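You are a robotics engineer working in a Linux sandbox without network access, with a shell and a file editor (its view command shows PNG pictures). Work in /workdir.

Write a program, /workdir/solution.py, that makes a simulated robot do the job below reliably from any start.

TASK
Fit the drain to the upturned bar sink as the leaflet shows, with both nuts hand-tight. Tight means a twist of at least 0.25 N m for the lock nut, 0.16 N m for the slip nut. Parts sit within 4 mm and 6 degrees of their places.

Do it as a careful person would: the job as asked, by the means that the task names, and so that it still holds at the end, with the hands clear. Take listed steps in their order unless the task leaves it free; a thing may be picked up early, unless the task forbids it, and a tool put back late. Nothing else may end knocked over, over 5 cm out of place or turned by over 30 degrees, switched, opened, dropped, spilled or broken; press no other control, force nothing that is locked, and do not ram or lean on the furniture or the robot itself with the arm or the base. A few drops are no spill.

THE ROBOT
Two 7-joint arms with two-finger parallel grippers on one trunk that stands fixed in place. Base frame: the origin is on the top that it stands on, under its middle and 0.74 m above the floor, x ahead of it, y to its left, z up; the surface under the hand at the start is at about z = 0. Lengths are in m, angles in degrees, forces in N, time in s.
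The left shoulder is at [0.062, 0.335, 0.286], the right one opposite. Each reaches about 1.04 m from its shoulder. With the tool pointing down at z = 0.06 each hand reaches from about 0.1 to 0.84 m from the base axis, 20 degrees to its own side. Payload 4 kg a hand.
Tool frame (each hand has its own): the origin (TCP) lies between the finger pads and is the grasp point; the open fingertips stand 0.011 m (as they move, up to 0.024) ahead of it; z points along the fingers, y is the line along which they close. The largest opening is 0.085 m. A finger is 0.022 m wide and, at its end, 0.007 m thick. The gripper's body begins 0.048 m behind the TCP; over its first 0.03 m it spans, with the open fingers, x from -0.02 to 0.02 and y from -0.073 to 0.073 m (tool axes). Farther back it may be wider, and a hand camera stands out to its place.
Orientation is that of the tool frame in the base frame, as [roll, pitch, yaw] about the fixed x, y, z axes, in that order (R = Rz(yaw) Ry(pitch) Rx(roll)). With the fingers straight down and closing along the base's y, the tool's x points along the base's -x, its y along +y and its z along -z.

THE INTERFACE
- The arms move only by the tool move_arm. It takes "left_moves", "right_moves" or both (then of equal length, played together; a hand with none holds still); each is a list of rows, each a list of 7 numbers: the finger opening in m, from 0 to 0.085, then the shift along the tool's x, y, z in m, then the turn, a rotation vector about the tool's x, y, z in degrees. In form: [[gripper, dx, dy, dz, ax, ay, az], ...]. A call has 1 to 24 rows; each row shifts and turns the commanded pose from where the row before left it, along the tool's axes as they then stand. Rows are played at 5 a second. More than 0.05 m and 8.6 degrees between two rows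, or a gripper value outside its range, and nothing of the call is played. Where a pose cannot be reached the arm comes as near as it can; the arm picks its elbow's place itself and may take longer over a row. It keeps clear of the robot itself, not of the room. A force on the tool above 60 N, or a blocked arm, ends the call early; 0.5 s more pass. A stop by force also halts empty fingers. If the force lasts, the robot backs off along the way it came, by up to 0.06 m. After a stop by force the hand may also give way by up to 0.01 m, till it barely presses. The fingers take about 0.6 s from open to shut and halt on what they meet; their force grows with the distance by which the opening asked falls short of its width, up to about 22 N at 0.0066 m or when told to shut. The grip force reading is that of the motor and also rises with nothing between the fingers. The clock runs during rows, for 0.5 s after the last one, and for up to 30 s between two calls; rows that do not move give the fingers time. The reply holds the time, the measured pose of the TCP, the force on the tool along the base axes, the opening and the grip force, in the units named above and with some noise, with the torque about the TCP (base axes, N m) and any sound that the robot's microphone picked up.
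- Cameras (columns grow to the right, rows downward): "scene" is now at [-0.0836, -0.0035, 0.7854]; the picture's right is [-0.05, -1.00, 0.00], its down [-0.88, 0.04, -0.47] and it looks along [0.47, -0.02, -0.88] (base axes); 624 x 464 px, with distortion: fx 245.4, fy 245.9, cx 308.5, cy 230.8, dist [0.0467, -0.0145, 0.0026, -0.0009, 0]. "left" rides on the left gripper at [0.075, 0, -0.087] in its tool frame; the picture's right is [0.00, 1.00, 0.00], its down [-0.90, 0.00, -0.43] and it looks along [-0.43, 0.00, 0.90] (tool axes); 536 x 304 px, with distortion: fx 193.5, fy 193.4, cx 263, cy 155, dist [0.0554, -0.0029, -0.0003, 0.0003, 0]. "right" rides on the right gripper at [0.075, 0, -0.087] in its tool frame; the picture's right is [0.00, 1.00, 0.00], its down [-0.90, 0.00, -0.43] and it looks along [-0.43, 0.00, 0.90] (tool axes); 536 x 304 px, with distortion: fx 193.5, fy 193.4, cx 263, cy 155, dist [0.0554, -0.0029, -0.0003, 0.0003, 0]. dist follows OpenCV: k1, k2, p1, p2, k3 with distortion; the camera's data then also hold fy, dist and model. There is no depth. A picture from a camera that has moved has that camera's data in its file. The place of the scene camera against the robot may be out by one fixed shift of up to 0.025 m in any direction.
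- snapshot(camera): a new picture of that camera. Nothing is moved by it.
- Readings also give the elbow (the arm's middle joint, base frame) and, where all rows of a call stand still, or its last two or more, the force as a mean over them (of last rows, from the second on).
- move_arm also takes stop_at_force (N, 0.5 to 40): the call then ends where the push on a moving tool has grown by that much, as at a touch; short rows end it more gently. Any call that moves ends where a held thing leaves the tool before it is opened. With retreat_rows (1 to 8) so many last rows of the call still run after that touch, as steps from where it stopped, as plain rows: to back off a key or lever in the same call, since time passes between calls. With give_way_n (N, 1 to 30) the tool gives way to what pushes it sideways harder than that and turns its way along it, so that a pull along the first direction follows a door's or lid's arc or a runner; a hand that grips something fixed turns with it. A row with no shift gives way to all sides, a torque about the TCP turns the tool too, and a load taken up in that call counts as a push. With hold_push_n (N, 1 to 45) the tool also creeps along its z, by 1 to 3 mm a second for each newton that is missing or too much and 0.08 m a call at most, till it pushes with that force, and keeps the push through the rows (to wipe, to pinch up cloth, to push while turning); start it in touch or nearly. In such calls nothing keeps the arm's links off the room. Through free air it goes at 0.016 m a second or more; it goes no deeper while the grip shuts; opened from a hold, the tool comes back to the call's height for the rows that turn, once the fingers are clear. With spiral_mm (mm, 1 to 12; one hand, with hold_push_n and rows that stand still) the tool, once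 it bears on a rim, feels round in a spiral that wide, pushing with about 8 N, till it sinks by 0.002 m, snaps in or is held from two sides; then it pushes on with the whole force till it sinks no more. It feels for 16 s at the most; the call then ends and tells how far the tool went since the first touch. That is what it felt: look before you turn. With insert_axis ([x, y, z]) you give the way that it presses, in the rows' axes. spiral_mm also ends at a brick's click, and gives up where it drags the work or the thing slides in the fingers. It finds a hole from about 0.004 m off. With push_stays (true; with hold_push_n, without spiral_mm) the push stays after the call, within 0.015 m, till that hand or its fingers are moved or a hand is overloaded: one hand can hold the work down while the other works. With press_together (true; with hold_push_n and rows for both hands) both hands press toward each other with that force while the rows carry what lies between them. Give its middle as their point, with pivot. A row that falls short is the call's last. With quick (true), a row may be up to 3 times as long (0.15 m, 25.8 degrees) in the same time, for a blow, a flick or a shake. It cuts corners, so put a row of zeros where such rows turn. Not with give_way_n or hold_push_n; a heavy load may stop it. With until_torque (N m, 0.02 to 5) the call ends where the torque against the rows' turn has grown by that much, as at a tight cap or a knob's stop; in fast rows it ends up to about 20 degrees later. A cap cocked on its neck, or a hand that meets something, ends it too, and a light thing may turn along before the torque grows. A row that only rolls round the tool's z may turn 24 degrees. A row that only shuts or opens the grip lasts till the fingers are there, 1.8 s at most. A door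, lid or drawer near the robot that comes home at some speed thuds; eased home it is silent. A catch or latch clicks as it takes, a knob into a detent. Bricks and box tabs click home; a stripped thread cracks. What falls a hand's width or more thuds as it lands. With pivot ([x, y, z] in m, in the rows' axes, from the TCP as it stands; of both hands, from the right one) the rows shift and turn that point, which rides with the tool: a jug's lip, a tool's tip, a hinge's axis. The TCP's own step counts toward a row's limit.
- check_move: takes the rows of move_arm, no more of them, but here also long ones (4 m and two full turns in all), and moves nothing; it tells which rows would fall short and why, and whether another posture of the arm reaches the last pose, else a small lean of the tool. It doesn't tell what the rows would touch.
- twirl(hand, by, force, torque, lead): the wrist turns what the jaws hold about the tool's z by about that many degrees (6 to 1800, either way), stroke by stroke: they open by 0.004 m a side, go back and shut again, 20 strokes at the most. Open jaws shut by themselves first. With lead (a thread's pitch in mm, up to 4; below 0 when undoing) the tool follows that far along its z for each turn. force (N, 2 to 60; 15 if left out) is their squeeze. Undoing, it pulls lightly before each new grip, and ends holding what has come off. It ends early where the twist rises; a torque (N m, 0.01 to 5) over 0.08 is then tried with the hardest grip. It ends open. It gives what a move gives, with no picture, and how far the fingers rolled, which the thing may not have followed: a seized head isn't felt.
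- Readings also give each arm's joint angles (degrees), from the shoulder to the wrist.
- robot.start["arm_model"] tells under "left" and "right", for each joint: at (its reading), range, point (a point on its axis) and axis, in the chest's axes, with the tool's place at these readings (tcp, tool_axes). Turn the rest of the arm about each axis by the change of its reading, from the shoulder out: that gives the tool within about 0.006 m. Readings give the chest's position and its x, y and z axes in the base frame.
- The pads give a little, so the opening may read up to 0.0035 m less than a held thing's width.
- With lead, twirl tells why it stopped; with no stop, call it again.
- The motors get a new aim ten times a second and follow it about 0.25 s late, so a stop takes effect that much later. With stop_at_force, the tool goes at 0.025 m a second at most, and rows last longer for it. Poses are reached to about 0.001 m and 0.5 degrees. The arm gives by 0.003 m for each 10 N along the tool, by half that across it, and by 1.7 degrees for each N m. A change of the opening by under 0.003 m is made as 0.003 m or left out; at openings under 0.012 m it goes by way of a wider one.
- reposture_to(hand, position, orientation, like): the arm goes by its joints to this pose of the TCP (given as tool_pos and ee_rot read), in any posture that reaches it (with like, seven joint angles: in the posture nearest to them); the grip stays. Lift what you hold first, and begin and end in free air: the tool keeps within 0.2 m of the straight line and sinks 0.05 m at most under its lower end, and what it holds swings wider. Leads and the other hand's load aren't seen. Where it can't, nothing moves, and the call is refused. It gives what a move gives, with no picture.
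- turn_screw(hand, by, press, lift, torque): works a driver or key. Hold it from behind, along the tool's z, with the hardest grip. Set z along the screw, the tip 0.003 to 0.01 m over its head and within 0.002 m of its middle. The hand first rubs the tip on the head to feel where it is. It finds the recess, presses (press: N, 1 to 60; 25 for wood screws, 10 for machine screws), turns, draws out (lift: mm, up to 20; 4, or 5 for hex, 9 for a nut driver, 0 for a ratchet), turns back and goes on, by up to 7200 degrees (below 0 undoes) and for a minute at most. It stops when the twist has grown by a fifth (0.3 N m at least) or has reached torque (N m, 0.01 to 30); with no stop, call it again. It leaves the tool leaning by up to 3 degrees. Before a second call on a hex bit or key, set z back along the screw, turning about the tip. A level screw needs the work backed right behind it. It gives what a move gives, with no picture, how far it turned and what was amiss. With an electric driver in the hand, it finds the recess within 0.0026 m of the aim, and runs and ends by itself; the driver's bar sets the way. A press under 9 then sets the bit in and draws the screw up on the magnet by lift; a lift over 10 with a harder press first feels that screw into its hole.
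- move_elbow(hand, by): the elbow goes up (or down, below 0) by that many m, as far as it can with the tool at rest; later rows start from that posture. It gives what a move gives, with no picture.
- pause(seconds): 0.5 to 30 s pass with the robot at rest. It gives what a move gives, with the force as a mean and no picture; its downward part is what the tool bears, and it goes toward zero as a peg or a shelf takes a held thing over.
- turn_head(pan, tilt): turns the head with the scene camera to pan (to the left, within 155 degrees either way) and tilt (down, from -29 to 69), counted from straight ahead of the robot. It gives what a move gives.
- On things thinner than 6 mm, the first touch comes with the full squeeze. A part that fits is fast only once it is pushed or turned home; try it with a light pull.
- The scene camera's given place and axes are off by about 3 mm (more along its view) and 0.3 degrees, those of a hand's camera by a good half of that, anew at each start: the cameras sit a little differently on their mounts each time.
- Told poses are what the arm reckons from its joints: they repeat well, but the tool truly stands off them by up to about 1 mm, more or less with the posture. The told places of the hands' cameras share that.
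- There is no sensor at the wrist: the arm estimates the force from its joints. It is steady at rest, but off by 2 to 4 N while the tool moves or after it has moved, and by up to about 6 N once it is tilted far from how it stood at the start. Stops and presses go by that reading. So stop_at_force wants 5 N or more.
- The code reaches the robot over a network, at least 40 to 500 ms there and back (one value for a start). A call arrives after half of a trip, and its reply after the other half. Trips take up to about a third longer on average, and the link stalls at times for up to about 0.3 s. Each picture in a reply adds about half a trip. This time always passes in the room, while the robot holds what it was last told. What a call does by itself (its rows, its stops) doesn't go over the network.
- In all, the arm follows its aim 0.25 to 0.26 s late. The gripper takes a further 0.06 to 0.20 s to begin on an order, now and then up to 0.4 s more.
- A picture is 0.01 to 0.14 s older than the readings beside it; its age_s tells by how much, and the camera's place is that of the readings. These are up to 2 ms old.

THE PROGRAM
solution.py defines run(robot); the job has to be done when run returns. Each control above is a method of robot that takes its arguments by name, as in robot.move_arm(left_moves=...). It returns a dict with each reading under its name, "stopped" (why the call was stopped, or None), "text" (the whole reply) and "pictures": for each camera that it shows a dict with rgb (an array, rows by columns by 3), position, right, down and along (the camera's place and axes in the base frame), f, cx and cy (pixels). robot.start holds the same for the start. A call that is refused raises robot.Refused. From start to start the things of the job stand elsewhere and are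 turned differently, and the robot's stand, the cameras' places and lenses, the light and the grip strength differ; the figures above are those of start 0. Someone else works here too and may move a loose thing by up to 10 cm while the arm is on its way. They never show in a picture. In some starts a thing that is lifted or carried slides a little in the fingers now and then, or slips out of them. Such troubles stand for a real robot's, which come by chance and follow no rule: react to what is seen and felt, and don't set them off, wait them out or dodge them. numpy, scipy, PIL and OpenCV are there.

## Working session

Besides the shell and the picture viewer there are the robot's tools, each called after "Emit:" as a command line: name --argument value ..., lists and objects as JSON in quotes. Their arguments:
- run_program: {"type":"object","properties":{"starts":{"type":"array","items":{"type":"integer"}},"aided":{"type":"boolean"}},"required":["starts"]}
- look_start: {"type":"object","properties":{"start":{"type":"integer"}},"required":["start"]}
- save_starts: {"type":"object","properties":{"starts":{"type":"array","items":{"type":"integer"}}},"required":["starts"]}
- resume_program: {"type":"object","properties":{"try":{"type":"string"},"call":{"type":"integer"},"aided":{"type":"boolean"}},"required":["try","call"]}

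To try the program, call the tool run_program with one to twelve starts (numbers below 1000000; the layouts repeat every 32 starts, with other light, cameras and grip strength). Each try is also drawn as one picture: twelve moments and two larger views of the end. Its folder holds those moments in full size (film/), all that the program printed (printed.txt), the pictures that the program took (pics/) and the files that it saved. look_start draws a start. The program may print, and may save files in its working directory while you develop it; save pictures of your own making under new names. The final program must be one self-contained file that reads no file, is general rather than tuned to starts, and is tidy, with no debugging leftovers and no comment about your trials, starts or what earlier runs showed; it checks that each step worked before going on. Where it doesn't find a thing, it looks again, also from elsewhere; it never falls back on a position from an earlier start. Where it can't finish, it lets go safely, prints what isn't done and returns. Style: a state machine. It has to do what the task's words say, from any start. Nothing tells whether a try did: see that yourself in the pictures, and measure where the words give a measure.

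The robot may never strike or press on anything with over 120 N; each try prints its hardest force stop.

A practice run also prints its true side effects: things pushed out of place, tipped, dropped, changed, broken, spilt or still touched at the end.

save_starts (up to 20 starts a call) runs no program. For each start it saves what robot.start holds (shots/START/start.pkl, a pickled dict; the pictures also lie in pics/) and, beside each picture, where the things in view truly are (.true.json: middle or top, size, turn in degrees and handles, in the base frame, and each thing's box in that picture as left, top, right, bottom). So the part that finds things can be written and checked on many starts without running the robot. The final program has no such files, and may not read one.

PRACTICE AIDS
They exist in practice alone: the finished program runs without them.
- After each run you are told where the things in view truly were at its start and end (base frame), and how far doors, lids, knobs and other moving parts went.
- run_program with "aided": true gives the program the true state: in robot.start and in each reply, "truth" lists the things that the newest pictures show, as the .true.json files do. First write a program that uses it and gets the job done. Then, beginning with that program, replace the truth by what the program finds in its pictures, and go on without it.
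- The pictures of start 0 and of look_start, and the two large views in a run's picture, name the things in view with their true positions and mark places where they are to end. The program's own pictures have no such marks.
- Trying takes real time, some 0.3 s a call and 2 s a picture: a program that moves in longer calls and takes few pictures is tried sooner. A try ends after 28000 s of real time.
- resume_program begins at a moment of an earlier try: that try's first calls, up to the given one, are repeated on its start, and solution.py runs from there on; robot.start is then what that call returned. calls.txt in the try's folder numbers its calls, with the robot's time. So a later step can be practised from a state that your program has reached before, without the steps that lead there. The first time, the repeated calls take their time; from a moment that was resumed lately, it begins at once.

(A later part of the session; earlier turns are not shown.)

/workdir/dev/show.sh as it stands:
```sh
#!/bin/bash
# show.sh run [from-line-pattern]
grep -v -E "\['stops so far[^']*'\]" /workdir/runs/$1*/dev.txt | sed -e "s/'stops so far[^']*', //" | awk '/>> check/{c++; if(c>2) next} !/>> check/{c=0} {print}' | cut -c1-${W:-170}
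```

```bash
cd /workdir; W=170 dev/show.sh 038_start12 | head -150; wc -l src/*
```

```text
== survey [tailpiece] call 0 t=533
    1 locate_sink True [359.1, -40.3] yaw 90.1 err [-0.9, -10.3]
    5 right travel [ 0.237 -0.507  0.38 ] yaw -45 lean 0 q [-26, -10, 15, 102, 3, 88, -4]
    6 best_match tailpiece e1 0.65 at [406.8, -449.6, 0.0] tilt 0 err [-2.2, -14.6, 0.0] (true tilt 0)
    6 best_match tailpiece e1 0.63 at [406.5, -449.3, 0.0] tilt 0 err [-2.5, -14.3, 0.0] (true tilt 0)
== find [tailpiece] call 6 t=542
    11 right travel [ 0.382 -0.057  0.257] yaw -36 lean 0 q [35, 18, -8, 94, 3, 68, -78]
    12 locate_sink True [360.0, -30.4] yaw 90.1 err [0.0, -0.4]
    15 right travel [ 0.334 -0.042  0.256] yaw 24 lean 25 q [40, 3, -17, 120, 23, 38, -48]
    16 locate_sink True [361.2, -29.7] yaw 90.2 err [1.2, 0.3]
    20 right travel [ 0.345 -0.006  0.257] yaw 124 lean 0 q [42, 20, -8, 92, 3, 69, 73]
    21 locate_sink True [360.6, -28.7] yaw 90.1 err [0.6, 1.3]
    21 calibrate 3 views [-0.9, 0.4, 0.8] [0.01 0.05 0.04] sink [360.3, -29.5]
    26 right travel [ 0.442 -0.485  0.175] yaw -45 lean 0 q [-11, 23, 15, 105, -7, 53, -15]
    27 best_match tailpiece e3 0.87 at [409.6, -434.3, 0.0] tilt 0 err [0.6, 0.7, 0.0] (true tilt 0)
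== fetch [tailpiece] call 27 t=579
== pick [tailpiece] call 27 t=579
    30 right travel [ 0.419 -0.444  0.143] yaw -45 lean -8 q [-11, 26, 13, 107, -10, 55, -15]
    31 again 0.93 at [409.2, -434.2, 0.0] tilt 0 err [0.2, 0.8, 0.0] (true tilt 0)
    33 right feel_toward False left [0.0, 0.2, -0.1] F [0.4, -0.9, 1.2]
    35 again 0.86 at [409.2, -434.2, -0.0] tilt 0 err [0.2, 0.8, -0.0] (true tilt 0)
    36 right grasp opening 0.0372 force 38.4 held [6.2, 0.0, 69.1] slant -8
== place [tailpiece] call 38 t=597
     >> 40 move_arm ['heard: thud', 'stopped in row 7 (right hand): the held thing left the tool; the commanded pose is now the measured one']
   ## DROP tailpiece from [ 0.443 -0.301  0.196]
Setback: the tailpiece slipped out of the jaws.
== recover [tailpiece] call 41 t=600
== find [tailpiece] call 42 t=601
    45 right travel [ 0.476 -0.334  0.175] yaw -45 lean 0 q [8, 23, 12, 104, -6, 53, -38]
    46 best_match tailpiece e3 0.74 at [418.9, -306.0, 22.0] tilt 90 err [0.0, 0.6, 1.0] (true tilt 92)
== fetch [tailpiece] call 46 t=604
== pick [tailpiece] call 46 t=604
    50 right travel [ 0.368 -0.243  0.1  ] yaw -51 lean 30 q [68, 28, 31, 134, 37, 27, -125]
    51 again 0.94 at [419.4, -306.6, 22.0] tilt 90 err [0.6, -0.0, 1.0] (true tilt 92)
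    53 right feel_toward False left [-0.0, 0.1, -0.1] F [1.1, 0.2, 2.2]
    55 again 0.69 at [418.9, -306.3, 22.0] tilt 90 err [0.0, 0.3, 1.0] (true tilt 92)
    56 right grasp opening 0.0369 force 38.9 held [31.2, 0.0, 33.5] slant -60
== set_aside [tailpiece] call 58 t=634
    62 right travel [ 0.407 -0.299  0.096] yaw -60 lean -60 q [-29, 58, -10, 90, -26, 84, -25]
    63 right feel_toward False left [0.6, 0.4, -0.2] F [1.4, -2.0, -2.3] foot 0.0111
== check [tailpiece] call 65 t=647
    68 right travel [ 0.39  -0.082  0.291] yaw -60 lean -22 q [11, 17, -12, 94, -19, 73, -77]
    69 locate_sink True [360.0, -29.3] yaw 90.0 err [-0.0, 0.7]
    69 fit_seated tailpiece None true [0.402, -0.291, 0.038] [0.0, 0.076] tilt 0 yaw 165.0
    69 best_match tailpiece e3 0.56 at [402.4, -74.0, 181.1] tilt 40 err [-21.2, 228.5, 172.3] (true tilt 0)
The tailpiece is not in its place.
    69 fit_seated tailpiece washer [0.0, 0.0, 0.0] tilt 0 true [0.361, -0.03, 0.196] [0.191, 0.202] tilt 0 yaw -65.0
== find [tailpiece] call 69 t=651
    72 right travel [ 0.424 -0.331  0.175] yaw -60 lean 0 q [-3, 17, -3, 113, 1, 50, -61]
    73 best_match tailpiece e3 0.86 at [402.3, -290.7, 0.0] tilt 0 err [0.3, 0.3, 0.0] (true tilt 0)
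== fetch [tailpiece] call 73 t=663
== pick [tailpiece] call 73 t=663
    76 right travel [ 0.409 -0.302  0.143] yaw -60 lean -8 q [-6, 21, -6, 115, -6, 48, -55]
    77 again 0.91 at [401.9, -290.4, 0.0] tilt 0 err [-0.1, 0.6, 0.0] (true tilt 0)
    79 right feel_toward False left [0.3, 0.1, -0.4] F [0.1, -0.4, 0.3]
    82 again 0.88 at [401.8, -290.3, -0.0] tilt 0 err [-0.2, 0.7, -0.0] (true tilt 0)
    83 right grasp opening 0.0369 force 38.8 held [6.8, 0.0, 68.8] slant -8
== place [tailpiece] call 85 t=682
   ## DROP tailpiece from [ 0.41  -0.257  0.147]
Setback: the tailpiece slipped out of the jaws.
== recover [tailpiece] call 88 t=685
== find [tailpiece] call 89 t=686
    92 right travel [ 0.433 -0.298  0.175] yaw -60 lean 0 q [3, 18, -2, 111, 1, 50, -65]
    93 best_match tailpiece e3 0.75 at [399.4, -261.3, 25.1] tilt 94 err [0.7, -0.2, 1.2] (true tilt 92)
== fetch [tailpiece] call 93 t=689
== pick [tailpiece] call 93 t=689
    98 right travel [ 0.145 -0.649  0.38 ] yaw -75 lean 0 q [-62, 2, 14, 91, 0, 87, 1]
    101 left travel [ 0.37  -0.002  0.256] yaw -110 lean 25 q [16, 20, -20, 99, -21, 58, 87]
    102 locate_sink True [360.0, -29.2] yaw 90.0 err [-0.0, 0.8]
    105 left travel [ 0.35  -0.002  0.256] yaw -70 lean 25 q [28, 8, -13, 114, -17, 37, 41]
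    106 locate_sink True [359.2, -29.5] yaw 90.1 err [-0.8, 0.5]
    109 left travel [ 0.331 -0.034  0.256] yaw 10 lean 25 q [79, 18, 13, 100, 24, 58, -89]
    110 locate_sink True [359.1, -30.7] yaw 90.1 err [-0.9, -0.7]
    110 calibrate 3 views [-0.4, -0.8, 0.3] [0.03 0.01 0.  ] sink [359.9, -30.2]
    114 left travel [ 0.392 -0.224  0.108] yaw -78 lean 0 q [53, 57, -16, 53, 14, 72, 12]
    115 again 0.71 at [397.7, -261.6, 25.1] tilt 94 err [-0.5, -0.4, 1.2] (true tilt 92)
    115 best_match tailpiece W e3 0.63 at [397.8, -261.6, 22.0] tilt 90 err [-0.5, -0.4, 1.0] (true tilt 92)
    117 left feel_toward False left [-0.3, 0.3, -0.7] F [0.5, 0.6, 1.8]
    120 again 0.88 at [398.1, -262.2, 25.1] tilt 94 err [-0.2, -1.0, 1.2] (true tilt 92)
    121 left grasp opening 0.0375 force 38.7 held [37.4, 0.0, 7.8] slant -94
== set_aside [tailpiece] call 123 t=758
    127 right travel [ 0.06 -0.66  0.38] yaw -90 lean 0 q [-84, 2, 6, 91, 0, 87, 1]
    131 left travel [ 0.465 -0.288  0.1  ] yaw -180 lean -65 q [78, 69, -1, 62, 78, 66, 54]
    132 left feel_toward False left [0.2, 0.1, -1.2] F [-0.1, 0.1, 2.1] foot 0.0229
== check [tailpiece] call 134 t=779
    137 left travel [ 0.308 -0.06   0.291] yaw -150 lean -22 q [59, 26, -20, 83, 30, 81, 66]
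    138 locate_sink True [358.9, -30.3] yaw 90.1 err [-1.1, -0.3]
    138 fit_seated tailpiece None true [0.456, -0.285, 0.038] [0.0, 0.076] tilt 0 yaw 69.0
    138 best_match tailpiece e3 0.56 at [373.2, -19.5, 226.9] tilt 65 err [-112.0, 283.8, 205.0] (true tilt 0)
The tailpiece is not in its place.
    138 fit_seated tailpiece washer [0.0, 0.0, 0.0] tilt 0 true [0.361, -0.03, 0.196] [0.191, 0.202] tilt 0 yaw -65.0
== find [tailpiece] call 138 t=784
    141 left travel [ 0.456 -0.259  0.179] yaw -90 lean 25 q [41, 49, -18, 62, -3, 50, 41]
    142 best_match tailpiece e3 0.89 at [456.1, -285.5, 0.0] tilt 0 err [0.1, -0.5, 0.0] (true tilt 0)
== fetch [tailpiece] call 142 t=796
== pick [tailpiece] call 142 t=796
    146 left travel [0.301 0.395 0.38 ] yaw 15 lean 0 q [-1, -10, 11, 102, 2, 88, -4]
    152 right travel [ 0.456 -0.286  0.143] yaw -75 lean -0 q [-5, 25, -15, 109, 8, 47, -89]
    153 again 0.95 at [456.0, -283.9, 0.0] tilt 0 err [-0.0, 1.1, 0.0] (true tilt 0)
    155 right feel_toward False left [-0.1, 0.1, -0.2] F [0.5, -0.4, 0.1]
    157 again 0.86 at [456.3, -284.1, -0.0] tilt 0 err [0.3, 0.9, -0.0] (true tilt 0)
    158 right grasp opening 0.0375 force 39.1 held [-0.3, 0.0, 68.5] slant -0
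== place [tailpiece] call 160 t=832
     >> 162 move_arm ['heard: thud']
   ## DROP tailpiece from [ 0.436 -0.17   0.219]
Setback: the tailpiece slipped out of the jaws.
== recover [tailpiece] call 163 t=837
== find [tailpiece] call 164 t=839
    167 right travel [ 0.461 -0.213  0.175] yaw -60 lean 0 q [2, 25, -20, 103, 10, 54, -86]
    168 best_match tailpiece e3 0.91 at [445.7, -183.0, 2.9] tilt 6 err [1.3, -0.0, 0.7] (true tilt 6)
== fetch [tailpiece] call 168 t=842
== pick [tailpiece] call 168 t=842
    171 right travel [ 0.448 -0.198  0.145] yaw -75 lean -6 q [0, 26, -18, 108, 2, 46, -94]
    172 again 0.93 at [445.4, -183.0, 2.9] tilt 6 err [1.0, -0.0, 0.7] (true tilt 6)
    175 right feel_toward False left [-0.0, 0.5, 0.1] F [0.4, -0.6, 1.9]
    178 again 0.83 at [445.1, -183.2, 2.9] tilt 6 err [0.7, -0.2, 0.7] (true tilt 6)
    179 right grasp opening 0.0375 force 38.9 held [-0.1, 0.0, 68.5] slant 0
== place [tailpiece] call 181 t=862
     >> 183 move_arm ['heard: thud']
   ## DROP tailpiece from [ 0.443 -0.19   0.251]
Setback: the tailpiece slipped out of the jaws.
== recover [tailpiece] call 184 t=865
== find [tailpiece] call 185 t=866
    188 right travel [ 0.466 -0.226  0.175] yaw -60 lean 0 q [1, 25, -19, 103, 10, 54, -84]
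    189 best_match tailpiece e3 0.80 at [465.0, -198.9, 23.7] tilt 92 err [-0.1, 0.4, 1.5] (true tilt 92)
== fetch [tailpiece] call 189 t=869
== pick [tailpiece] call 189 t=869
    193 right travel [ 0.545 -0.251  0.093] yaw -33 lean -40 q [-8, 64, -14, 54, -9, 96, -33]
    194 again 0.47 at [465.6, -198.8, 23.7] tilt 92 err [0.4, 0.3, 1.5] (true tilt 92)
    194 best_match tailpiece W e3 0.52 at [463.6, -202.4, 22.0] tilt 90 err [-0.4, -1.3, 1.0] (true tilt 92)
== find [tailpiece] call 194 t=880
    197 right travel [ 0.508 -0.224  0.175] yaw -30 lean 0 q [8, 28, -8, 95, 4, 57, -47]
    198 best_match tailpiece e3 0.72 at [525.0, -237.6, 12.8] tilt 64 err [-0.4, 1.4, 8.3] (true tilt 92)
== fetch [tailpiece] call 198 t=892
== pick [tailpiece] call 198 t=892
    201 right travel [ 0.497 -0.219  0.115] yaw -34 lean 0 q [10, 32, -6, 102, 4, 46, -52]
    202 again 0.79 at [523.8, -238.2, 7.5] tilt 66 err [-1.7, 1.7, 1.9] (true tilt 92)
    204 right feel_toward False left [0.0, -0.2, -0.1] F [1.4, 0.1, 0.7]
    206 again 0.33 at [523.6, -239.6, 7.5] tilt 66 err [-1.1, 1.3, 1.9] (true tilt 92)
    206 best_match tailpiece W e3 0.43 at [464.7, -198.7, 22.0] tilt 90 err [-0.3, 0.7, 1.0] (true tilt 92)
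== find [tailpiece] call 207 t=933
    210 right travel [ 0.567 -0.263  0.175] yaw -30 lean 0 q [3, 34, -7, 85, 5, 61, -41]
    211 best_match tailpiece e3 0.59 at [527.0, -238.5, 22.0] tilt 90 err [-2.1, 1.8, 1.0] (true tilt 92)
    215 right travel [ 0.185 -0.547  0.38 ] yaw -60 lean 0 q [-41, -10, 16, 101, 2, 88, -4]
    216 best_match tailpiece e1 0.39 at [-107.0, -78.6, -0.0] tilt 0 err [-604.0, 141.4, 17.0] (true tilt 92)
    218 best_match tailpiece e2 0.44 at [219.3, -91.2, 22.0] tilt 90 err [-278.6, 166.8, 1.0] (true tilt 92)
    225 right travel [ 0.176 -0.066  0.175] yaw 150 lean 0 q [62, 9, -5, 125, 1, 46, 82]
    226 best_match tailpiece e3 0.55 at [251.9, -31.2, 149.0] tilt 90 err [-253.8, 151.9, 128.0] (true tilt 92)
    233 right travel [ 0.185 -0.547  0.38 ] yaw -60 lean 0 q [-53, -9, 6, 101, 1, 88, -1]
    235 best_match tailpiece e2 0.63 at [566.2, 206.0, 22.0] tilt 90 err [79.9, 389.5, 1.0] (true tilt 92)
  129 src/a_geom.py
  183 src/b_things.py
  227 src/c_vision.py
  147 src/d_room.py
  328 src/e_arm.py
  200 src/f_eyes.py
  650 src/g_job.py
 1864 total
```

```bash
cd /workdir; cat src/g_job*
```

```text
# ---------------------------------------------------------------------------- the job

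YAWS = range(0, 360, 15)
LEANS = range(-48, 49, 8)
MOST_SLANT = 36             # of the hand to a part that it puts on
FLAT_LEAN = 55              # of the hand at a ring that lies flat
MOST_STEPS = 60             # states entered for one part before the job is given up
LOCK_TORQUE, SLIP_TORQUE = 0.38, 0.45
STROKE, STROKE_LEAN, STROKE_OPENING = 90, 45, 0.072


def jaw_pose(base, yaw, lean, width, grip, rise=0.0022):
    """The tool pose that closes on the axis of base with the fingertips grip above it.

    Leaning fingertips cross the axis no more than rise above their low corner."""
    R, side, slope = attitude(yaw, lean), (1 if lean >= 0 else -1), np.radians(abs(lean))
    inset = min(PAD_WIDTH / 2 * np.cos(slope), rise / max(np.tan(slope), 1e-6))
    corner = grip * UP - side * inset * heading(yaw)
    return base.carrying(Pose(corner - R @ [-side * PAD_WIDTH / 2, 0, fingertip(width)], R))


def views(target, distance, leans, yaws=YAWS):
    """Tool poses whose camera looks at the target from that distance."""
    attitudes = [attitude(yaw, lean) for lean in leans for yaw in yaws]
    return [Pose(target - R @ (CAMERA + distance * CAMERA_VIEW), R) for R in attitudes]


def upright(pose):
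    return pose.axis[2] > 0.7


def differ(pose, other, shift, tilt):
    return length(pose.p - other.p) > shift or angle_between(pose.axis, other.axis) > tilt


def awkward(part, slant):
    """Whether a part that is held at this slant has to be taken anew before it is put on."""
    return (np.abs(slant) > MOST_SLANT) & (part not in RINGS)


def span(part, pose):
    """What the jaws close on when they take a part as it lies."""
    return part.width if upright(pose) or part is not WASHER else 2 * part.radius


def ring_grasps(room, part, pose, footings):
    """Pinches of a ring's wall, and a cost for each.

    Where it lies on the ground, only the corners of steeply leaning fingers catch its edges."""
    frame, poses, costs = Pose(pose.p, tipped_to(pose.axis)), [], []
    for spoke, cost in zip(SPOKES, footings):
        wall, within = frame.outward(np.outer([WALL, WALL - 0.025], heading(spoke)))
        ground = SINK_TOP if room.beside_sink(within) < 0 else 0.0
        leans = LEANS if wall[2] - ground > 0.012 else [FLAT_LEAN] + [0] * (part is GASKET)
        for side, lean in itertools.product((-90, 90), leans):
            poses.append(jaw_pose(Pose(wall, frame.R), spoke + side, lean, part.width, 0.0, 0.0008))
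            costs.append(cost + 3 * (leans is not LEANS))
    return poses, np.array(costs)


def round_grasps(part, pose):
    """Grasps across a part that stands, stands on its head or lies on its side, and their costs."""
    yaws, leans, grip = YAWS, LEANS, part.grip
    if upright(pose):
        base = Pose(pose.p, tipped_to(pose.axis))
    elif pose.axis[2] < -0.7:
        base = Pose(pose.outward(part.height * UP), tipped_to(-pose.axis))
        leans, grip = (60, 50, 30, 0), 0.03 if part is TAILPIECE else 0.002
    else:
        middle = pose.outward(part.height / 2 * UP)
        base = Pose(middle, np.eye(3))
        yaws, leans, grip = bearing(pose.axis) + np.array([0, 180]), range(-50, 61, 10), -0.012
    rise = 0.0008 if part is WASHER else 0.0022       # its spigot is short
    poses = [jaw_pose(base, yaw, lean, span(part, pose), grip, rise) for yaw in yaws for lean in leans]
    return poses, np.zeros(len(poses))


class Job:
    """The state machine. Each state is a method that gives the next state."""

    def __init__(self, robot):
        self.link = Link(robot)
        self.arms = [Arm(self.link, name) for name in HANDS]
        self.room = Room([arm.shoulder for arm in self.arms], robot.start["head pan, tilt"][0])
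        for arm, other in zip(self.arms, self.arms[::-1]):
            arm.room, arm.other = self.room, other
        self.arm = self.arms[0]     # the arm at work
        self.tight = set()
        self.footings = None        # how well the present ring can be pinched at each of SPOKES
        self.witness = None         # the picture in which the present part was last seen
        self.mishaps = []           # part and tool pose of each grasp that came to nothing
        self.ghosts = []            # part and place of each sighting that a closer look belied

    @property
    def undone(self):
        return [part for part in PARTS
                if part not in (self.tight if part in TIGHT_SEAT else self.room.fitted)]

    @property
    def part(self):
        return self.undone[0]

    def run(self):
        state, steps = self.survey, Counter()
        while self.undone and state != self.finish and steps[self.part] < MOST_STEPS:
            steps[self.part] += 1
            try:
                state = state()
            except Setback as setback:
                print(f"Setback: {setback}.")
                state = self.recover
        self.finish()

    # ---- choosing an arm and a pose

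    def choose(self, poses, extra=lambda arm: 0.0, arms=None, margin=ROOMY, **context):
        """Take the arm that suits one of these poses best. Gives its best poses in order."""
        options = []
        for arm in arms or self.arms:
            cost = (arm.burden(poses, margin, alone=True, **context) + extra(arm)
                    + np.array([arm.aim.apart(pose)[1] for pose in poses]) / 300)
            order = [k for k in np.argsort(cost)[:8] if np.isfinite(cost[k])]
            if order:
                options.append((cost[order[0]] + 0.5 * (arm is not self.arm), arm, order))
        if not options:
            raise NoWay("neither hand can get to where it is needed")
        _, self.arm, order = min(options, key=rating)
        places = [poses[order[0]].p, poses[order[0]].outward(-WRIST * UP)]
        if not self.park(self.arm.other, places):       # the arm at work may bar its way
            self.park(self.arm)
            self.park(self.arm.other, places)
        return [poses[k] for k in order]

    def park(self, arm, places=()):
        """Take an arm away from the sink and the other arm's work at places. Tells if it went."""
        places = np.array([self.room.sink.p, *places])
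        busy = np.vstack([np.linspace(arm.other.shoulder, place, 6) for place in places])[:, :2]

        def crowding(pose):
            wrist = pose.outward(-WRIST * UP)
            taken = np.vstack([np.linspace(arm.elbows(wrist), wrist, 4), pose.p])[:, :2]
            return excess(0.42 - length(taken[:, None] - busy).min(axis=1), 0.08).sum()

        poses = [arm.from_polar(around, out, 0.38, 0, 0)
                 for around in range(-135, 136, 15) for out in (0.17, 0.25, 0.33, 0.41)]
        cost = arm.burden(poses, ROOMY, alone=True) + [
            crowding(pose) + length(pose.p - arm.shoulder) + length(pose.p - arm.aim.p) for pose in poses]
        if arm.aim.p[2] < 0.35 or crowding(arm.aim) > cost.min() + 0.3:
            try:
                arm.travel([poses[k] for k in np.argsort(cost)[:5]])
            except NoWay:
                return False
        return True

    def look(self, target, distance, leans=(25, 10, 0), arms=None, yaws=YAWS):
        """A picture of the target from a hand's camera."""
        poses = views(target, distance, leans, yaws)
        hidden = [self.room.behind_sink(target + circle(0.04, 0), pose.outward(CAMERA)).sum()
                  for pose in poses]
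        goals = self.choose(poses, lambda arm: hidden, arms, opening=WIDEST)
        if not self.arm.calibrated:
            self.calibrate()
        self.arm.travel(goals, opening=WIDEST)
        picture = self.arm.picture()
        self.room.note(picture)
        return picture

    def calibrate(self):
        """Look at the sink's pads from three sides, to learn how the hand's camera sits."""
        arm, room, seen = self.arm, self.room, []
        outward = bearing(room.sink.p - arm.shoulder)
        for side in (-80, 0, 80):
            poses = views(room.sink.p, max(0.24, room.stack_top() + 0.03), (25, 12, 0),
                          outward + side + np.array([0, -20, 20]))
            cost = arm.burden(poses, ROOMY, WIDEST)
            if np.isfinite(cost.min()):
                arm.travel([poses[k] for k in np.argsort(cost)[:3]], opening=WIDEST)
                picture = arm.picture()
                room.note(picture)
                if locate_sink(room, picture):
                    outline = pad_outline(room.sink, picture.camera.p, room.stack(), 0.002)
                    seen.append((picture, picture.edges(outline, room.sink, "dark", 1.5)))
        if seen:
            arm.mount = calibrate(room, seen)
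        arm.calibrated = True

    def find_sink(self, picture, held=()):
        if not locate_sink(self.room, picture, held):
            raise Setback("the sink does not show under the hand")

    def scene_picture(self, pan=None):
        if pan is not None:
            self.link.call("turn_head", pan=float(np.clip(pan, -100, 100)), tilt=60.0)
            self.room.pan = self.link.readings["head pan, tilt"][0]
        return Picture(self.link.call("snapshot", camera="scene")["pictures"]["scene"], np.zeros(6))

    def note_waiting(self, picture):
        """Update where the later parts are, as far as a hand's picture shows them."""
        room = self.room
        for part in self.undone[1:]:
            if part in room.fitted:
                continue
            known = room.loose.get(part)
            pose = known and sight(room, picture, part, known.p, 0.04)
            pose = pose or sight(room, picture, part, picture.camera.p, 0.45)
            if pose:
                room.loose[part], room.last_seen[part] = pose, pose.p
            elif known and picture.shows_table(known.outward(part.cloud)):
                del room.loose[part]
        room.note(picture)

    # ---- the states

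    def survey(self):
        """Find the sink and the parts, with the arms out of the way."""
        pictures = itertools.chain((self.scene_picture(pan) for pan in (None, 0, -35, 35)),
                                   (arm.picture() for arm in self.arms))
        picture = next((p for p in pictures if locate_sink(self.room, p)), None)
        if picture is None:
            print("The sink is nowhere to be seen.")
            return self.finish
        self.room.note(picture)
        for arm in sorted(self.arms, key=lambda arm: length(arm.aim.p - arm.shoulder)):
            self.park(arm)
        pictures = (picture, self.scene_picture())
        self.room.note(pictures[1])
        for part in PARTS:
            match, pose = max((best_match(self.room, picture, part) for picture in pictures),
                              key=rating)
            if match > FAR_MATCH:
                self.room.loose[part], self.room.last_seen[part] = pose, pose.p
        return self.find

    def leads(self, part):
        """Places at which to look for a part, the likely ones first."""
        room, shun = self.room, []
        near = room.last_seen.get(part, room.sink.p)
        if part in room.last_seen:
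            yield near
            shun.append(near)
        for pan in (None, bearing(near), bearing(near) - 45, bearing(near) + 45):
            for arm in self.arms:
                self.park(arm, [near])
            pose = sight(room, self.scene_picture(pan), part, effort=1 if pan is None else 2, shun=shun)
            if pose:
                yield pose.p
                shun.append(pose.p)
        places = room.cells[6::14, 6::14].reshape(-1, 3)
        places = places[(room.inside(places) > 0.03) & (room.beside_sink(places) > 0)]
        yield from [room.sink.p, *places[np.argsort(length(places - near))]]

    def search(self, picture, near, reach, witness=None):
        """Search a hand's picture thoroughly for the present part. Gives match and pose."""
        ghosts = [place for part, place in self.ghosts if part is self.part]
        shun = [place for place in ghosts if sum(length(np.array(ghosts) - place) < 0.02) > 1]
        return best_match(self.room, picture, self.part, near, reach, 3, shun, witness)

    def spot(self, picture, near, reach):
        """Note the present part if it shows in a picture; on the sink, that takes a second one."""
        part, room = self.part, self.room
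        match, pose = self.search(picture, near, reach)
        if match > CLOSE_MATCH and on_sink(pose):
            room.loose[part], witness = pose, picture
            try:
                picture = self.look(pose.p, 0.29, yaws=witness.hand.yaw + np.arange(60, 301, 15))
            finally:
                del room.loose[part]
            match, pose = self.search(picture, pose.p, 0.2, witness)
        if match < CLOSE_MATCH:
            return None
        self.note_found(picture, pose)
        self.note_waiting(picture)
        return pose

    def find(self):
        """Get a close look at the next part."""
        part, room = self.part, self.room
        room.loose.pop(part, None)
        for lead in self.leads(part):
            over_sink = room.beside_sink(lead * [1, 1, 0]) < 0
            target = np.array([*lead[:2], min(lead[2], room.stack_top()) if over_sink else 0.0])
            with suppress(NoWay):
                picture = self.look(target, 0.29)
                if over_sink:
                    locate_sink(room, picture)
                if self.spot(picture, target, 0.22):
                    return self.fetch
        print(f"The {part.name} is nowhere to be seen.")
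        if any(ghost is part for ghost, _ in self.ghosts):
            self.ghosts.clear()
            return self.find
        return self.finish

    def note_found(self, picture, pose):
        self.room.loose[self.part], self.room.last_seen[self.part] = pose, pose.p
        self.witness = picture
        if self.part in RINGS and picture.opening > 0.06:
            self.footings = footing(picture, pose)

    def look_again(self, picture, sure, enough):
        """The present part's pose from closer by, or None. A match under sure starts a search."""
        part, before = self.part, self.room.loose[self.part]
        match, pose = fit_resting(self.room, picture, part, before)
        if match < sure:
            better, other = self.search(picture, before.p, 0.15, self.witness)
            if better > max(match + 0.05, CLOSE_MATCH):
                match, pose = better, other
        if match < enough:
            self.ghosts.append((part, before.p))
            return None
        self.note_found(picture, pose)
        return pose

    def grasps(self, opening):
        """Choose an arm for the present part. Gives grasps after which it reaches the outlet."""
        part, pose = self.part, self.room.loose[self.part]
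        poses, costs = (ring_grasps(self.room, part, pose, self.footings) if part in RINGS
                        else round_grasps(part, pose))
        held = np.array([pose.axis @ grasp.R for grasp in poses])
        slants = np.round(np.degrees(np.arctan2(held[:, 0], -held[:, 2])))
< truncated lines 321-344 >
... = room.loose[part]
        opening = 0.032 if part in RINGS else min(span(part, pose) + 0.022, WIDEST)
        goals = [backed(grasp, STANDOFF) for grasp in self.grasps(opening)]
        arm = self.arm
        if not arm.calibrated:
            self.calibrate()
        self.mishaps.append((part, backed(goals[0], -STANDOFF)))
        goal = arm.travel(goals, lambda goal: [backed(goal, -STANDOFF)], opening=WIDEST)
        self.mishaps[-1] = (part, backed(goal, -STANDOFF))
        picture = arm.picture()
        self.note_waiting(picture)
        seen = self.look_again(picture, 0.78, CLOSE_MATCH)
        if seen is None:
            return self.find
        if differ(seen, pose, 0.006, 8):
            self.mishaps.pop()
            return self.pick
        self.reach_round(seen, backed(goal, -STANDOFF).moved(seen.p - pose.p), opening)
        there = self.look_again(arm.picture(), 0.55, 0.4)
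        if there is None or differ(there, seen, 0.005, 12):
            arm.go([goal], step=0.015)
            return self.pick if there else self.find
        arm.grasp(part, seen, span(part, seen))
        self.mishaps.pop()
        del room.loose[part]
        on_drain = room.on_drain(part, seen)
        if not on_drain:
            arm.withdraw()
        elif arm.feel_toward(arm.aim.moved(max(room.stack_top() + 0.015 - seen.p[2], 0.01) * UP), 12):
            arm.release(opening)
            raise Setback(f"the {part.name} does not come off the drain")
        return self.set_aside if awkward(part, arm.slant) or (on_drain and part in PERCHED) else self.place

    def reach_round(self, pose, grasp, opening):
        """Feel the way to a grasp. At a ring the fingertips go on down, past it or to the ground."""
        arm, part = self.arm, self.part
        arm.jaws = opening
        arm.settle(backed(grasp, STANDOFF - 0.02))
        touched = arm.feel_toward(grasp, force=10)
        if touched and length(arm.pose.p - grasp.p) > 0.007:
            arm.go([backed(grasp, STANDOFF)], step=0.015)
            raise Setback(f"the fingers met something on the way to the {part.name}")
        if part in RINGS:
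            if touched or arm.feel_toward(grasp.moved(-0.007 * pose.axis), force=7, step=0.002):
                arm.go([arm.aim.moved(-0.0028 * UP)])
        elif touched:
            arm.rise(0.002)
        else:
            arm.settle(grasp)

    def set_aside(self):
        """Put the part down to take it anew; see meanwhile to what it was to rest on."""
        self.put_down()
        return self.check if self.part in PERCHED else self.find

    def put_down(self):
        """Put the held part on a clear spot of the table, as nearly upright as the hand can."""
        arm, part, poses, costs = self.arm, self.arm.load, [], []
        leans = {np.clip(arm.slant, -most, most) for most in (75, 65, 57, 50, 40, 20)}
        for spot, lean, yaw, gap in itertools.product(
                self.room.clearings(arm.aim.p)[:24:3], leans, range(0, 360, 30), (0.002, 0.012)):
            R = attitude(yaw, lean)
            poses.append(Pose(lying(part, spot, R @ arm.held.axis).p + gap * UP - R @ arm.held.p, R))
            costs.append(abs(arm.slant - lean) / 2 + 100 * gap + 3 * length(spot - arm.aim.p))
        goals = self.choose(poses, lambda arm: np.array(costs), [arm], SNUG)
        above = arm.travel([goal.moved(0.04 * UP) for goal in goals], lambda goal: [goal.moved(-0.04 * UP)])
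        arm.feel_toward(above.moved(-0.041 * UP), force=6)
        self.room.loose[part] = arm.pose.carrying(arm.held)
        self.room.last_seen[part] = self.room.loose[part].p
        arm.release(arm.opening + 0.024)
        arm.go([backed(arm.aim, 0.04).moved(0.06 * UP)], step=0.015)

    def over_outlet(self, yaw, z):
        """The tool pose that holds the part upright on the outlet's axis, its foot at z."""
        R = attitude(yaw, self.arm.slant)
        return Pose(self.room.on_outlet(z).p - R @ self.arm.held.p, R)

    def release_height(self, yaw):
        """How far down the held part can be taken before the hand would meet the drain."""
        part, level = self.part, self.over_outlet(yaw, 0.0)
        if part in RINGS:
            return 0.159 - level.outward(gripper_blocks(part.width)[0])[:, 2].min()
        palm = level.outward([[-0.02, 0, PALM], [0.02, 0, PALM]])[:, 2].min()
        return max(part.seat, self.room.stack_top() + 0.005 - palm)

    def line_up(self, yaw, z):
        """Bring the held part over the outlet, as the hand's camera shows them both."""
        arm = self.arm
        for _ in range(4):
            picture = arm.picture()
            arm.held = fit_held(picture, self.part, arm.held)
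            self.find_sink(picture, [(self.part, arm.pose.carrying(arm.held))])
            goal = self.over_outlet(yaw, z)
            if length((goal.p - arm.pose.p)[:2]) < 0.008 and arm.pose.apart(goal)[1] < 3:
                return
            arm.settle(goal)

    def place(self):
        """Lower the held part onto the outlet and let it go."""
        arm, part = self.arm, self.part
        hover = self.room.stack_top() + 0.025
        goals = self.choose([self.over_outlet(yaw, hover) for yaw in YAWS], arms=[arm], margin=SNUG)
        yaw = arm.travel(goals, lambda goal: [self.over_outlet(goal.yaw, self.release_height(goal.yaw))]).yaw
        for shift in [np.zeros(3), *circle(0.0012, 0, 4), *circle(0.0022, 0, 6)]:
            self.line_up(yaw, hover)
            lowest = self.release_height(yaw)
            arm.settle(self.over_outlet(yaw, hover - 0.016).moved(shift))
            press = 0.004 * (lowest == part.seat)
            arm.feel_toward(self.over_outlet(yaw, lowest - press).moved(shift), force=7, step=0.003)
            if arm.pose.outward(arm.held.p)[2] < lowest + 0.004:
                self.room.last_seen[part] = self.room.on_outlet(part.seat).p
                arm.release(0.017 if part in RINGS else arm.opening + 0.014)
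                self.lift_clear(part.seat + part.height)
                return self.check
            arm.go([self.over_outlet(yaw, hover - 0.01)], step=0.01)
        print(f"The {part.name} does not go on as it is held.")
        return self.set_aside

    def lift_clear(self, top=0.0):
        tips = self.arm.aim.outward(np.vstack(gripper_blocks(self.arm.jaws)[:2]))[:, 2].min()
        self.arm.rise(max(self.room.stack_top(), top) + 0.025 - tips)

    def check(self):
        """See whether the present part sits in its place, and whether the one before still does."""
        part, room = self.part, self.room
        room.loose.pop(part, None)
        room.fitted[part] = part.seat       # so that the hand keeps clear of it
        try:
            picture = self.look(room.on_outlet(part.seat).p, 0.22, (-22, -12))
        finally:
            del room.fitted[part]
        self.find_sink(picture)
        pose = fit_seated(room, picture, part)
        if pose:
            self.note_found(picture, pose)
        pose = pose or self.spot(picture, room.sink.p, 0.15)
        if pose and seated(room, part, pose):
            del room.loose[part]
            room.fitted[part] = part.seat
            return self.next_step()
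        print(f"The {part.name} is not in its place.")
        if part in PERCHED and not (pose and room.on_drain(part, pose)):
            below = PARTS[PARTS.index(part) - 1]
            there = fit_seated(room, picture, below)
            if there is None or not seated(room, below, there):
                del room.fitted[below]
                room.last_seen[below] = room.on_outlet(below.seat).p
                return self.check
        return self.fetch if pose else self.find

    def next_step(self):
        if self.part not in self.room.fitted:
            return self.find
        return self.tighten_lock_nut if self.part is LOCK_NUT else self.tighten_slip_nut

    def fetch(self):
        """Choose how to deal with the present part where it was found."""
        part, pose = self.part, self.room.loose[self.part]
        round_outlet = length((pose.p - self.room.sink.p)[:2]) < 0.021 and pose.p[2] < OUTLET_TOP
        return self.press_ring if part in RINGS and round_outlet else self.pick

    def press_ring(self):
        """Press the high side of a cocked ring down the outlet's cone, with the fingers shut."""
        part, room = self.part, self.room
        ring = room.loose.pop(part)
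        spoke = bearing(-ring.axis)
        high = ring.p + tipped_to(ring.axis) @ ((WALL + 0.007) * heading(spoke))
        low = room.on_outlet(part.seat - 0.002).p + (WALL + 0.007) * heading(spoke)

        def path(yaw):
            return [Pose(point + fingertip(0) * UP, attitude(yaw))
                    for point in (np.array([*high[:2], OUTLET_TOP + 0.02]), high + 0.012 * UP, low)]

        goals = self.choose([path(spoke + side)[0] for side in (0, 180)], margin=SNUG, opening=0.002)
        yaw = self.arm.travel(goals, lambda goal: path(goal.yaw), opening=0.002).yaw
        for pose in path(yaw)[1:]:
            if self.arm.feel_toward(pose, force=12):
                break
        self.lift_clear()
        return self.check

    def run_down(self, rolled):
        """Note that the present nut was turned. Tells whether it may be right down by now."""
        nut, fitted = self.part, self.room.fitted
        fitted[nut] = max(fitted[nut] - PITCH * rolled / 360, TIGHT_SEAT[nut])
        return fitted[nut] < TIGHT_SEAT[nut] + 0.003

    def tighten_lock_nut(self):
        """Run the lock nut down from above, a turn at a time, till it is tight."""
        room, tight = self.room, TIGHT_SEAT[LOCK_NUT]

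        def grip_at(yaw, lift=0.0):
            z = max(room.fitted[LOCK_NUT] + 0.0028, tight + 0.0042)
            return jaw_pose(room.on_outlet(z + lift), yaw, 0, LOCK_NUT.width, 0)

        goals = self.choose([grip_at(yaw, 0.04) for yaw in YAWS], margin=SNUG, opening=0.075,
                            extra=lambda arm: [abs(wrap(yaw - bearing(room.sink.p - arm.shoulder))) / 40
                                               for yaw in YAWS])
        arm = self.arm
        yaw = arm.travel(goals, lambda goal: [grip_at(goal.yaw)], opening=0.075).yaw
        for _ in range(8):
            self.find_sink(arm.picture())
            arm.settle(grip_at(yaw, min(max(arm.pose.p[2] - grip_at(yaw).p[2], 0), 0.02)))
            if arm.feel_toward(grip_at(yaw), force=10):
                raise Setback("the fingers met something on the way to the lock nut")
            rolled, stopped = arm.twirl(360, LOCK_TORQUE)
            if self.run_down(rolled) and stopped:
                self.lift_clear()
                self.tight.add(LOCK_NUT)
                return self.find
        del room.fitted[LOCK_NUT]
        raise Setback("the lock nut does not come tight")

    def stroke_arc(self, first, lean):
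        base = self.room.on_outlet(max(self.room.fitted[SLIP_NUT] - 0.002, TIGHT_SEAT[SLIP_NUT]))
        return [jaw_pose(base, yaw, lean, SLIP_NUT.width, 0.0025)
                for yaw in np.linspace(first, first - STROKE, 13)]

    def tighten_slip_nut(self):
        """Turn the slip nut by strokes from the side, as the tailpiece stands in the way above."""
        arcs = [self.stroke_arc(yaw, lean) for yaw in YAWS for lean in (STROKE_LEAN, -STROKE_LEAN)]

        def ways_in(arms=None):
            return self.choose([backed(arc[0], 0.06) for arc in arcs], arms=arms, margin=SNUG,
                               opening=STROKE_OPENING, extra=lambda arm: [
                                   arm.burden(arc, 0.0, STROKE_OPENING, SLIP_NUT, True).max()
                                   for arc in arcs])

        ways_in()
        arm = self.arm
        self.find_sink(self.look(self.room.sink.p, 0.32, (0, -12, -22), [arm]))
        start = arm.travel(ways_in([arm]), lambda goal: self.stroke_arc(goal.yaw, goal.lean),
                           opening=STROKE_OPENING)
        arm.settle(backed(self.stroke_arc(start.yaw, start.lean)[0], 0.05))
        if arm.feel_toward(self.stroke_arc(start.yaw, start.lean)[0], force=10):
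            raise Setback("the fingers met something on the way to the slip nut")
        stops = 0
        for _ in range(26):
            arc = self.stroke_arc(start.yaw, start.lean)
            arm.settle(arc[0])
            rolled, stopped = arm.stroke(arc, SLIP_NUT.width, SLIP_TORQUE)
            arm.set_jaws(STROKE_OPENING)
            # The torque reading drifts over a long swing, so only a prompt stop counts.
            stops = stops + 1 if self.run_down(rolled) and stopped and rolled < 40 else 0
            if stops == 2:
                arm.go([backed(arm.aim, 0.06)], step=0.015)
                self.tight.add(SLIP_NUT)
                return self.finish
            arm.go([pose for pose in arc[::-1] if wrap(pose.yaw - arm.aim.yaw) > -1] or arc[:1])
        del room.fitted[SLIP_NUT]
        raise Setback("the slip nut does not come tight")

    def free_hand(self):
        """Open the hand a little if it carries nothing, and draw it back from the work."""
        arm = self.arm
        arm.aim = arm.pose
        if not arm.load:
            arm.set_jaws(max(arm.opening + 0.008, arm.jaws))
        if self.at_drain():
            self.lift_clear()
        elif arm.aim.p[2] < 0.1:
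            arm.withdraw()

    def at_drain(self):
        return length((self.arm.aim.p - self.room.sink.p)[:2]) < 0.1

    def recover(self):
        """Free the hand after a setback, and go on from how things stand."""
        part, room = self.part, self.room
        if not room.last_seen:
            return self.survey
        with suppress(Setback):
            self.free_hand()
        if self.arm.load:
            return self.set_aside
        if part in room.fitted and room.fitted[part] < part.seat - 0.001:       # on its thread
            return self.next_step()
        return self.check if self.at_drain() or part in room.fitted else self.find

    def let_go(self):
        """Put down what the hand holds: on a clear spot, or else straight below."""
        arm = self.arm
        with suppress(Setback):
            if arm.load:
                self.put_down()
        if arm.load:
            with suppress(Setback):
                arm.feel_toward(arm.aim.moved(-arm.pose.outward(arm.held.p)[2] * UP), force=6)
            arm.release(arm.opening + 0.014)
        self.free_hand()

    def finish(self):
        """Take the hands away and say how things stand."""
        if self.room.sink:
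            with suppress(Setback):
                self.let_go()
            for arm in (self.arm, self.arm.other, self.arm):
                with suppress(Setback):
                    self.park(arm)
        for part in self.undone:
            print(f"Not done: the {part.name} is not {'tight' if part in self.room.fitted else 'fitted'}.")
        if not self.undone:
            print("The drain is fitted and both nuts are tight.")


def run(robot):
    Job(robot).run()
```

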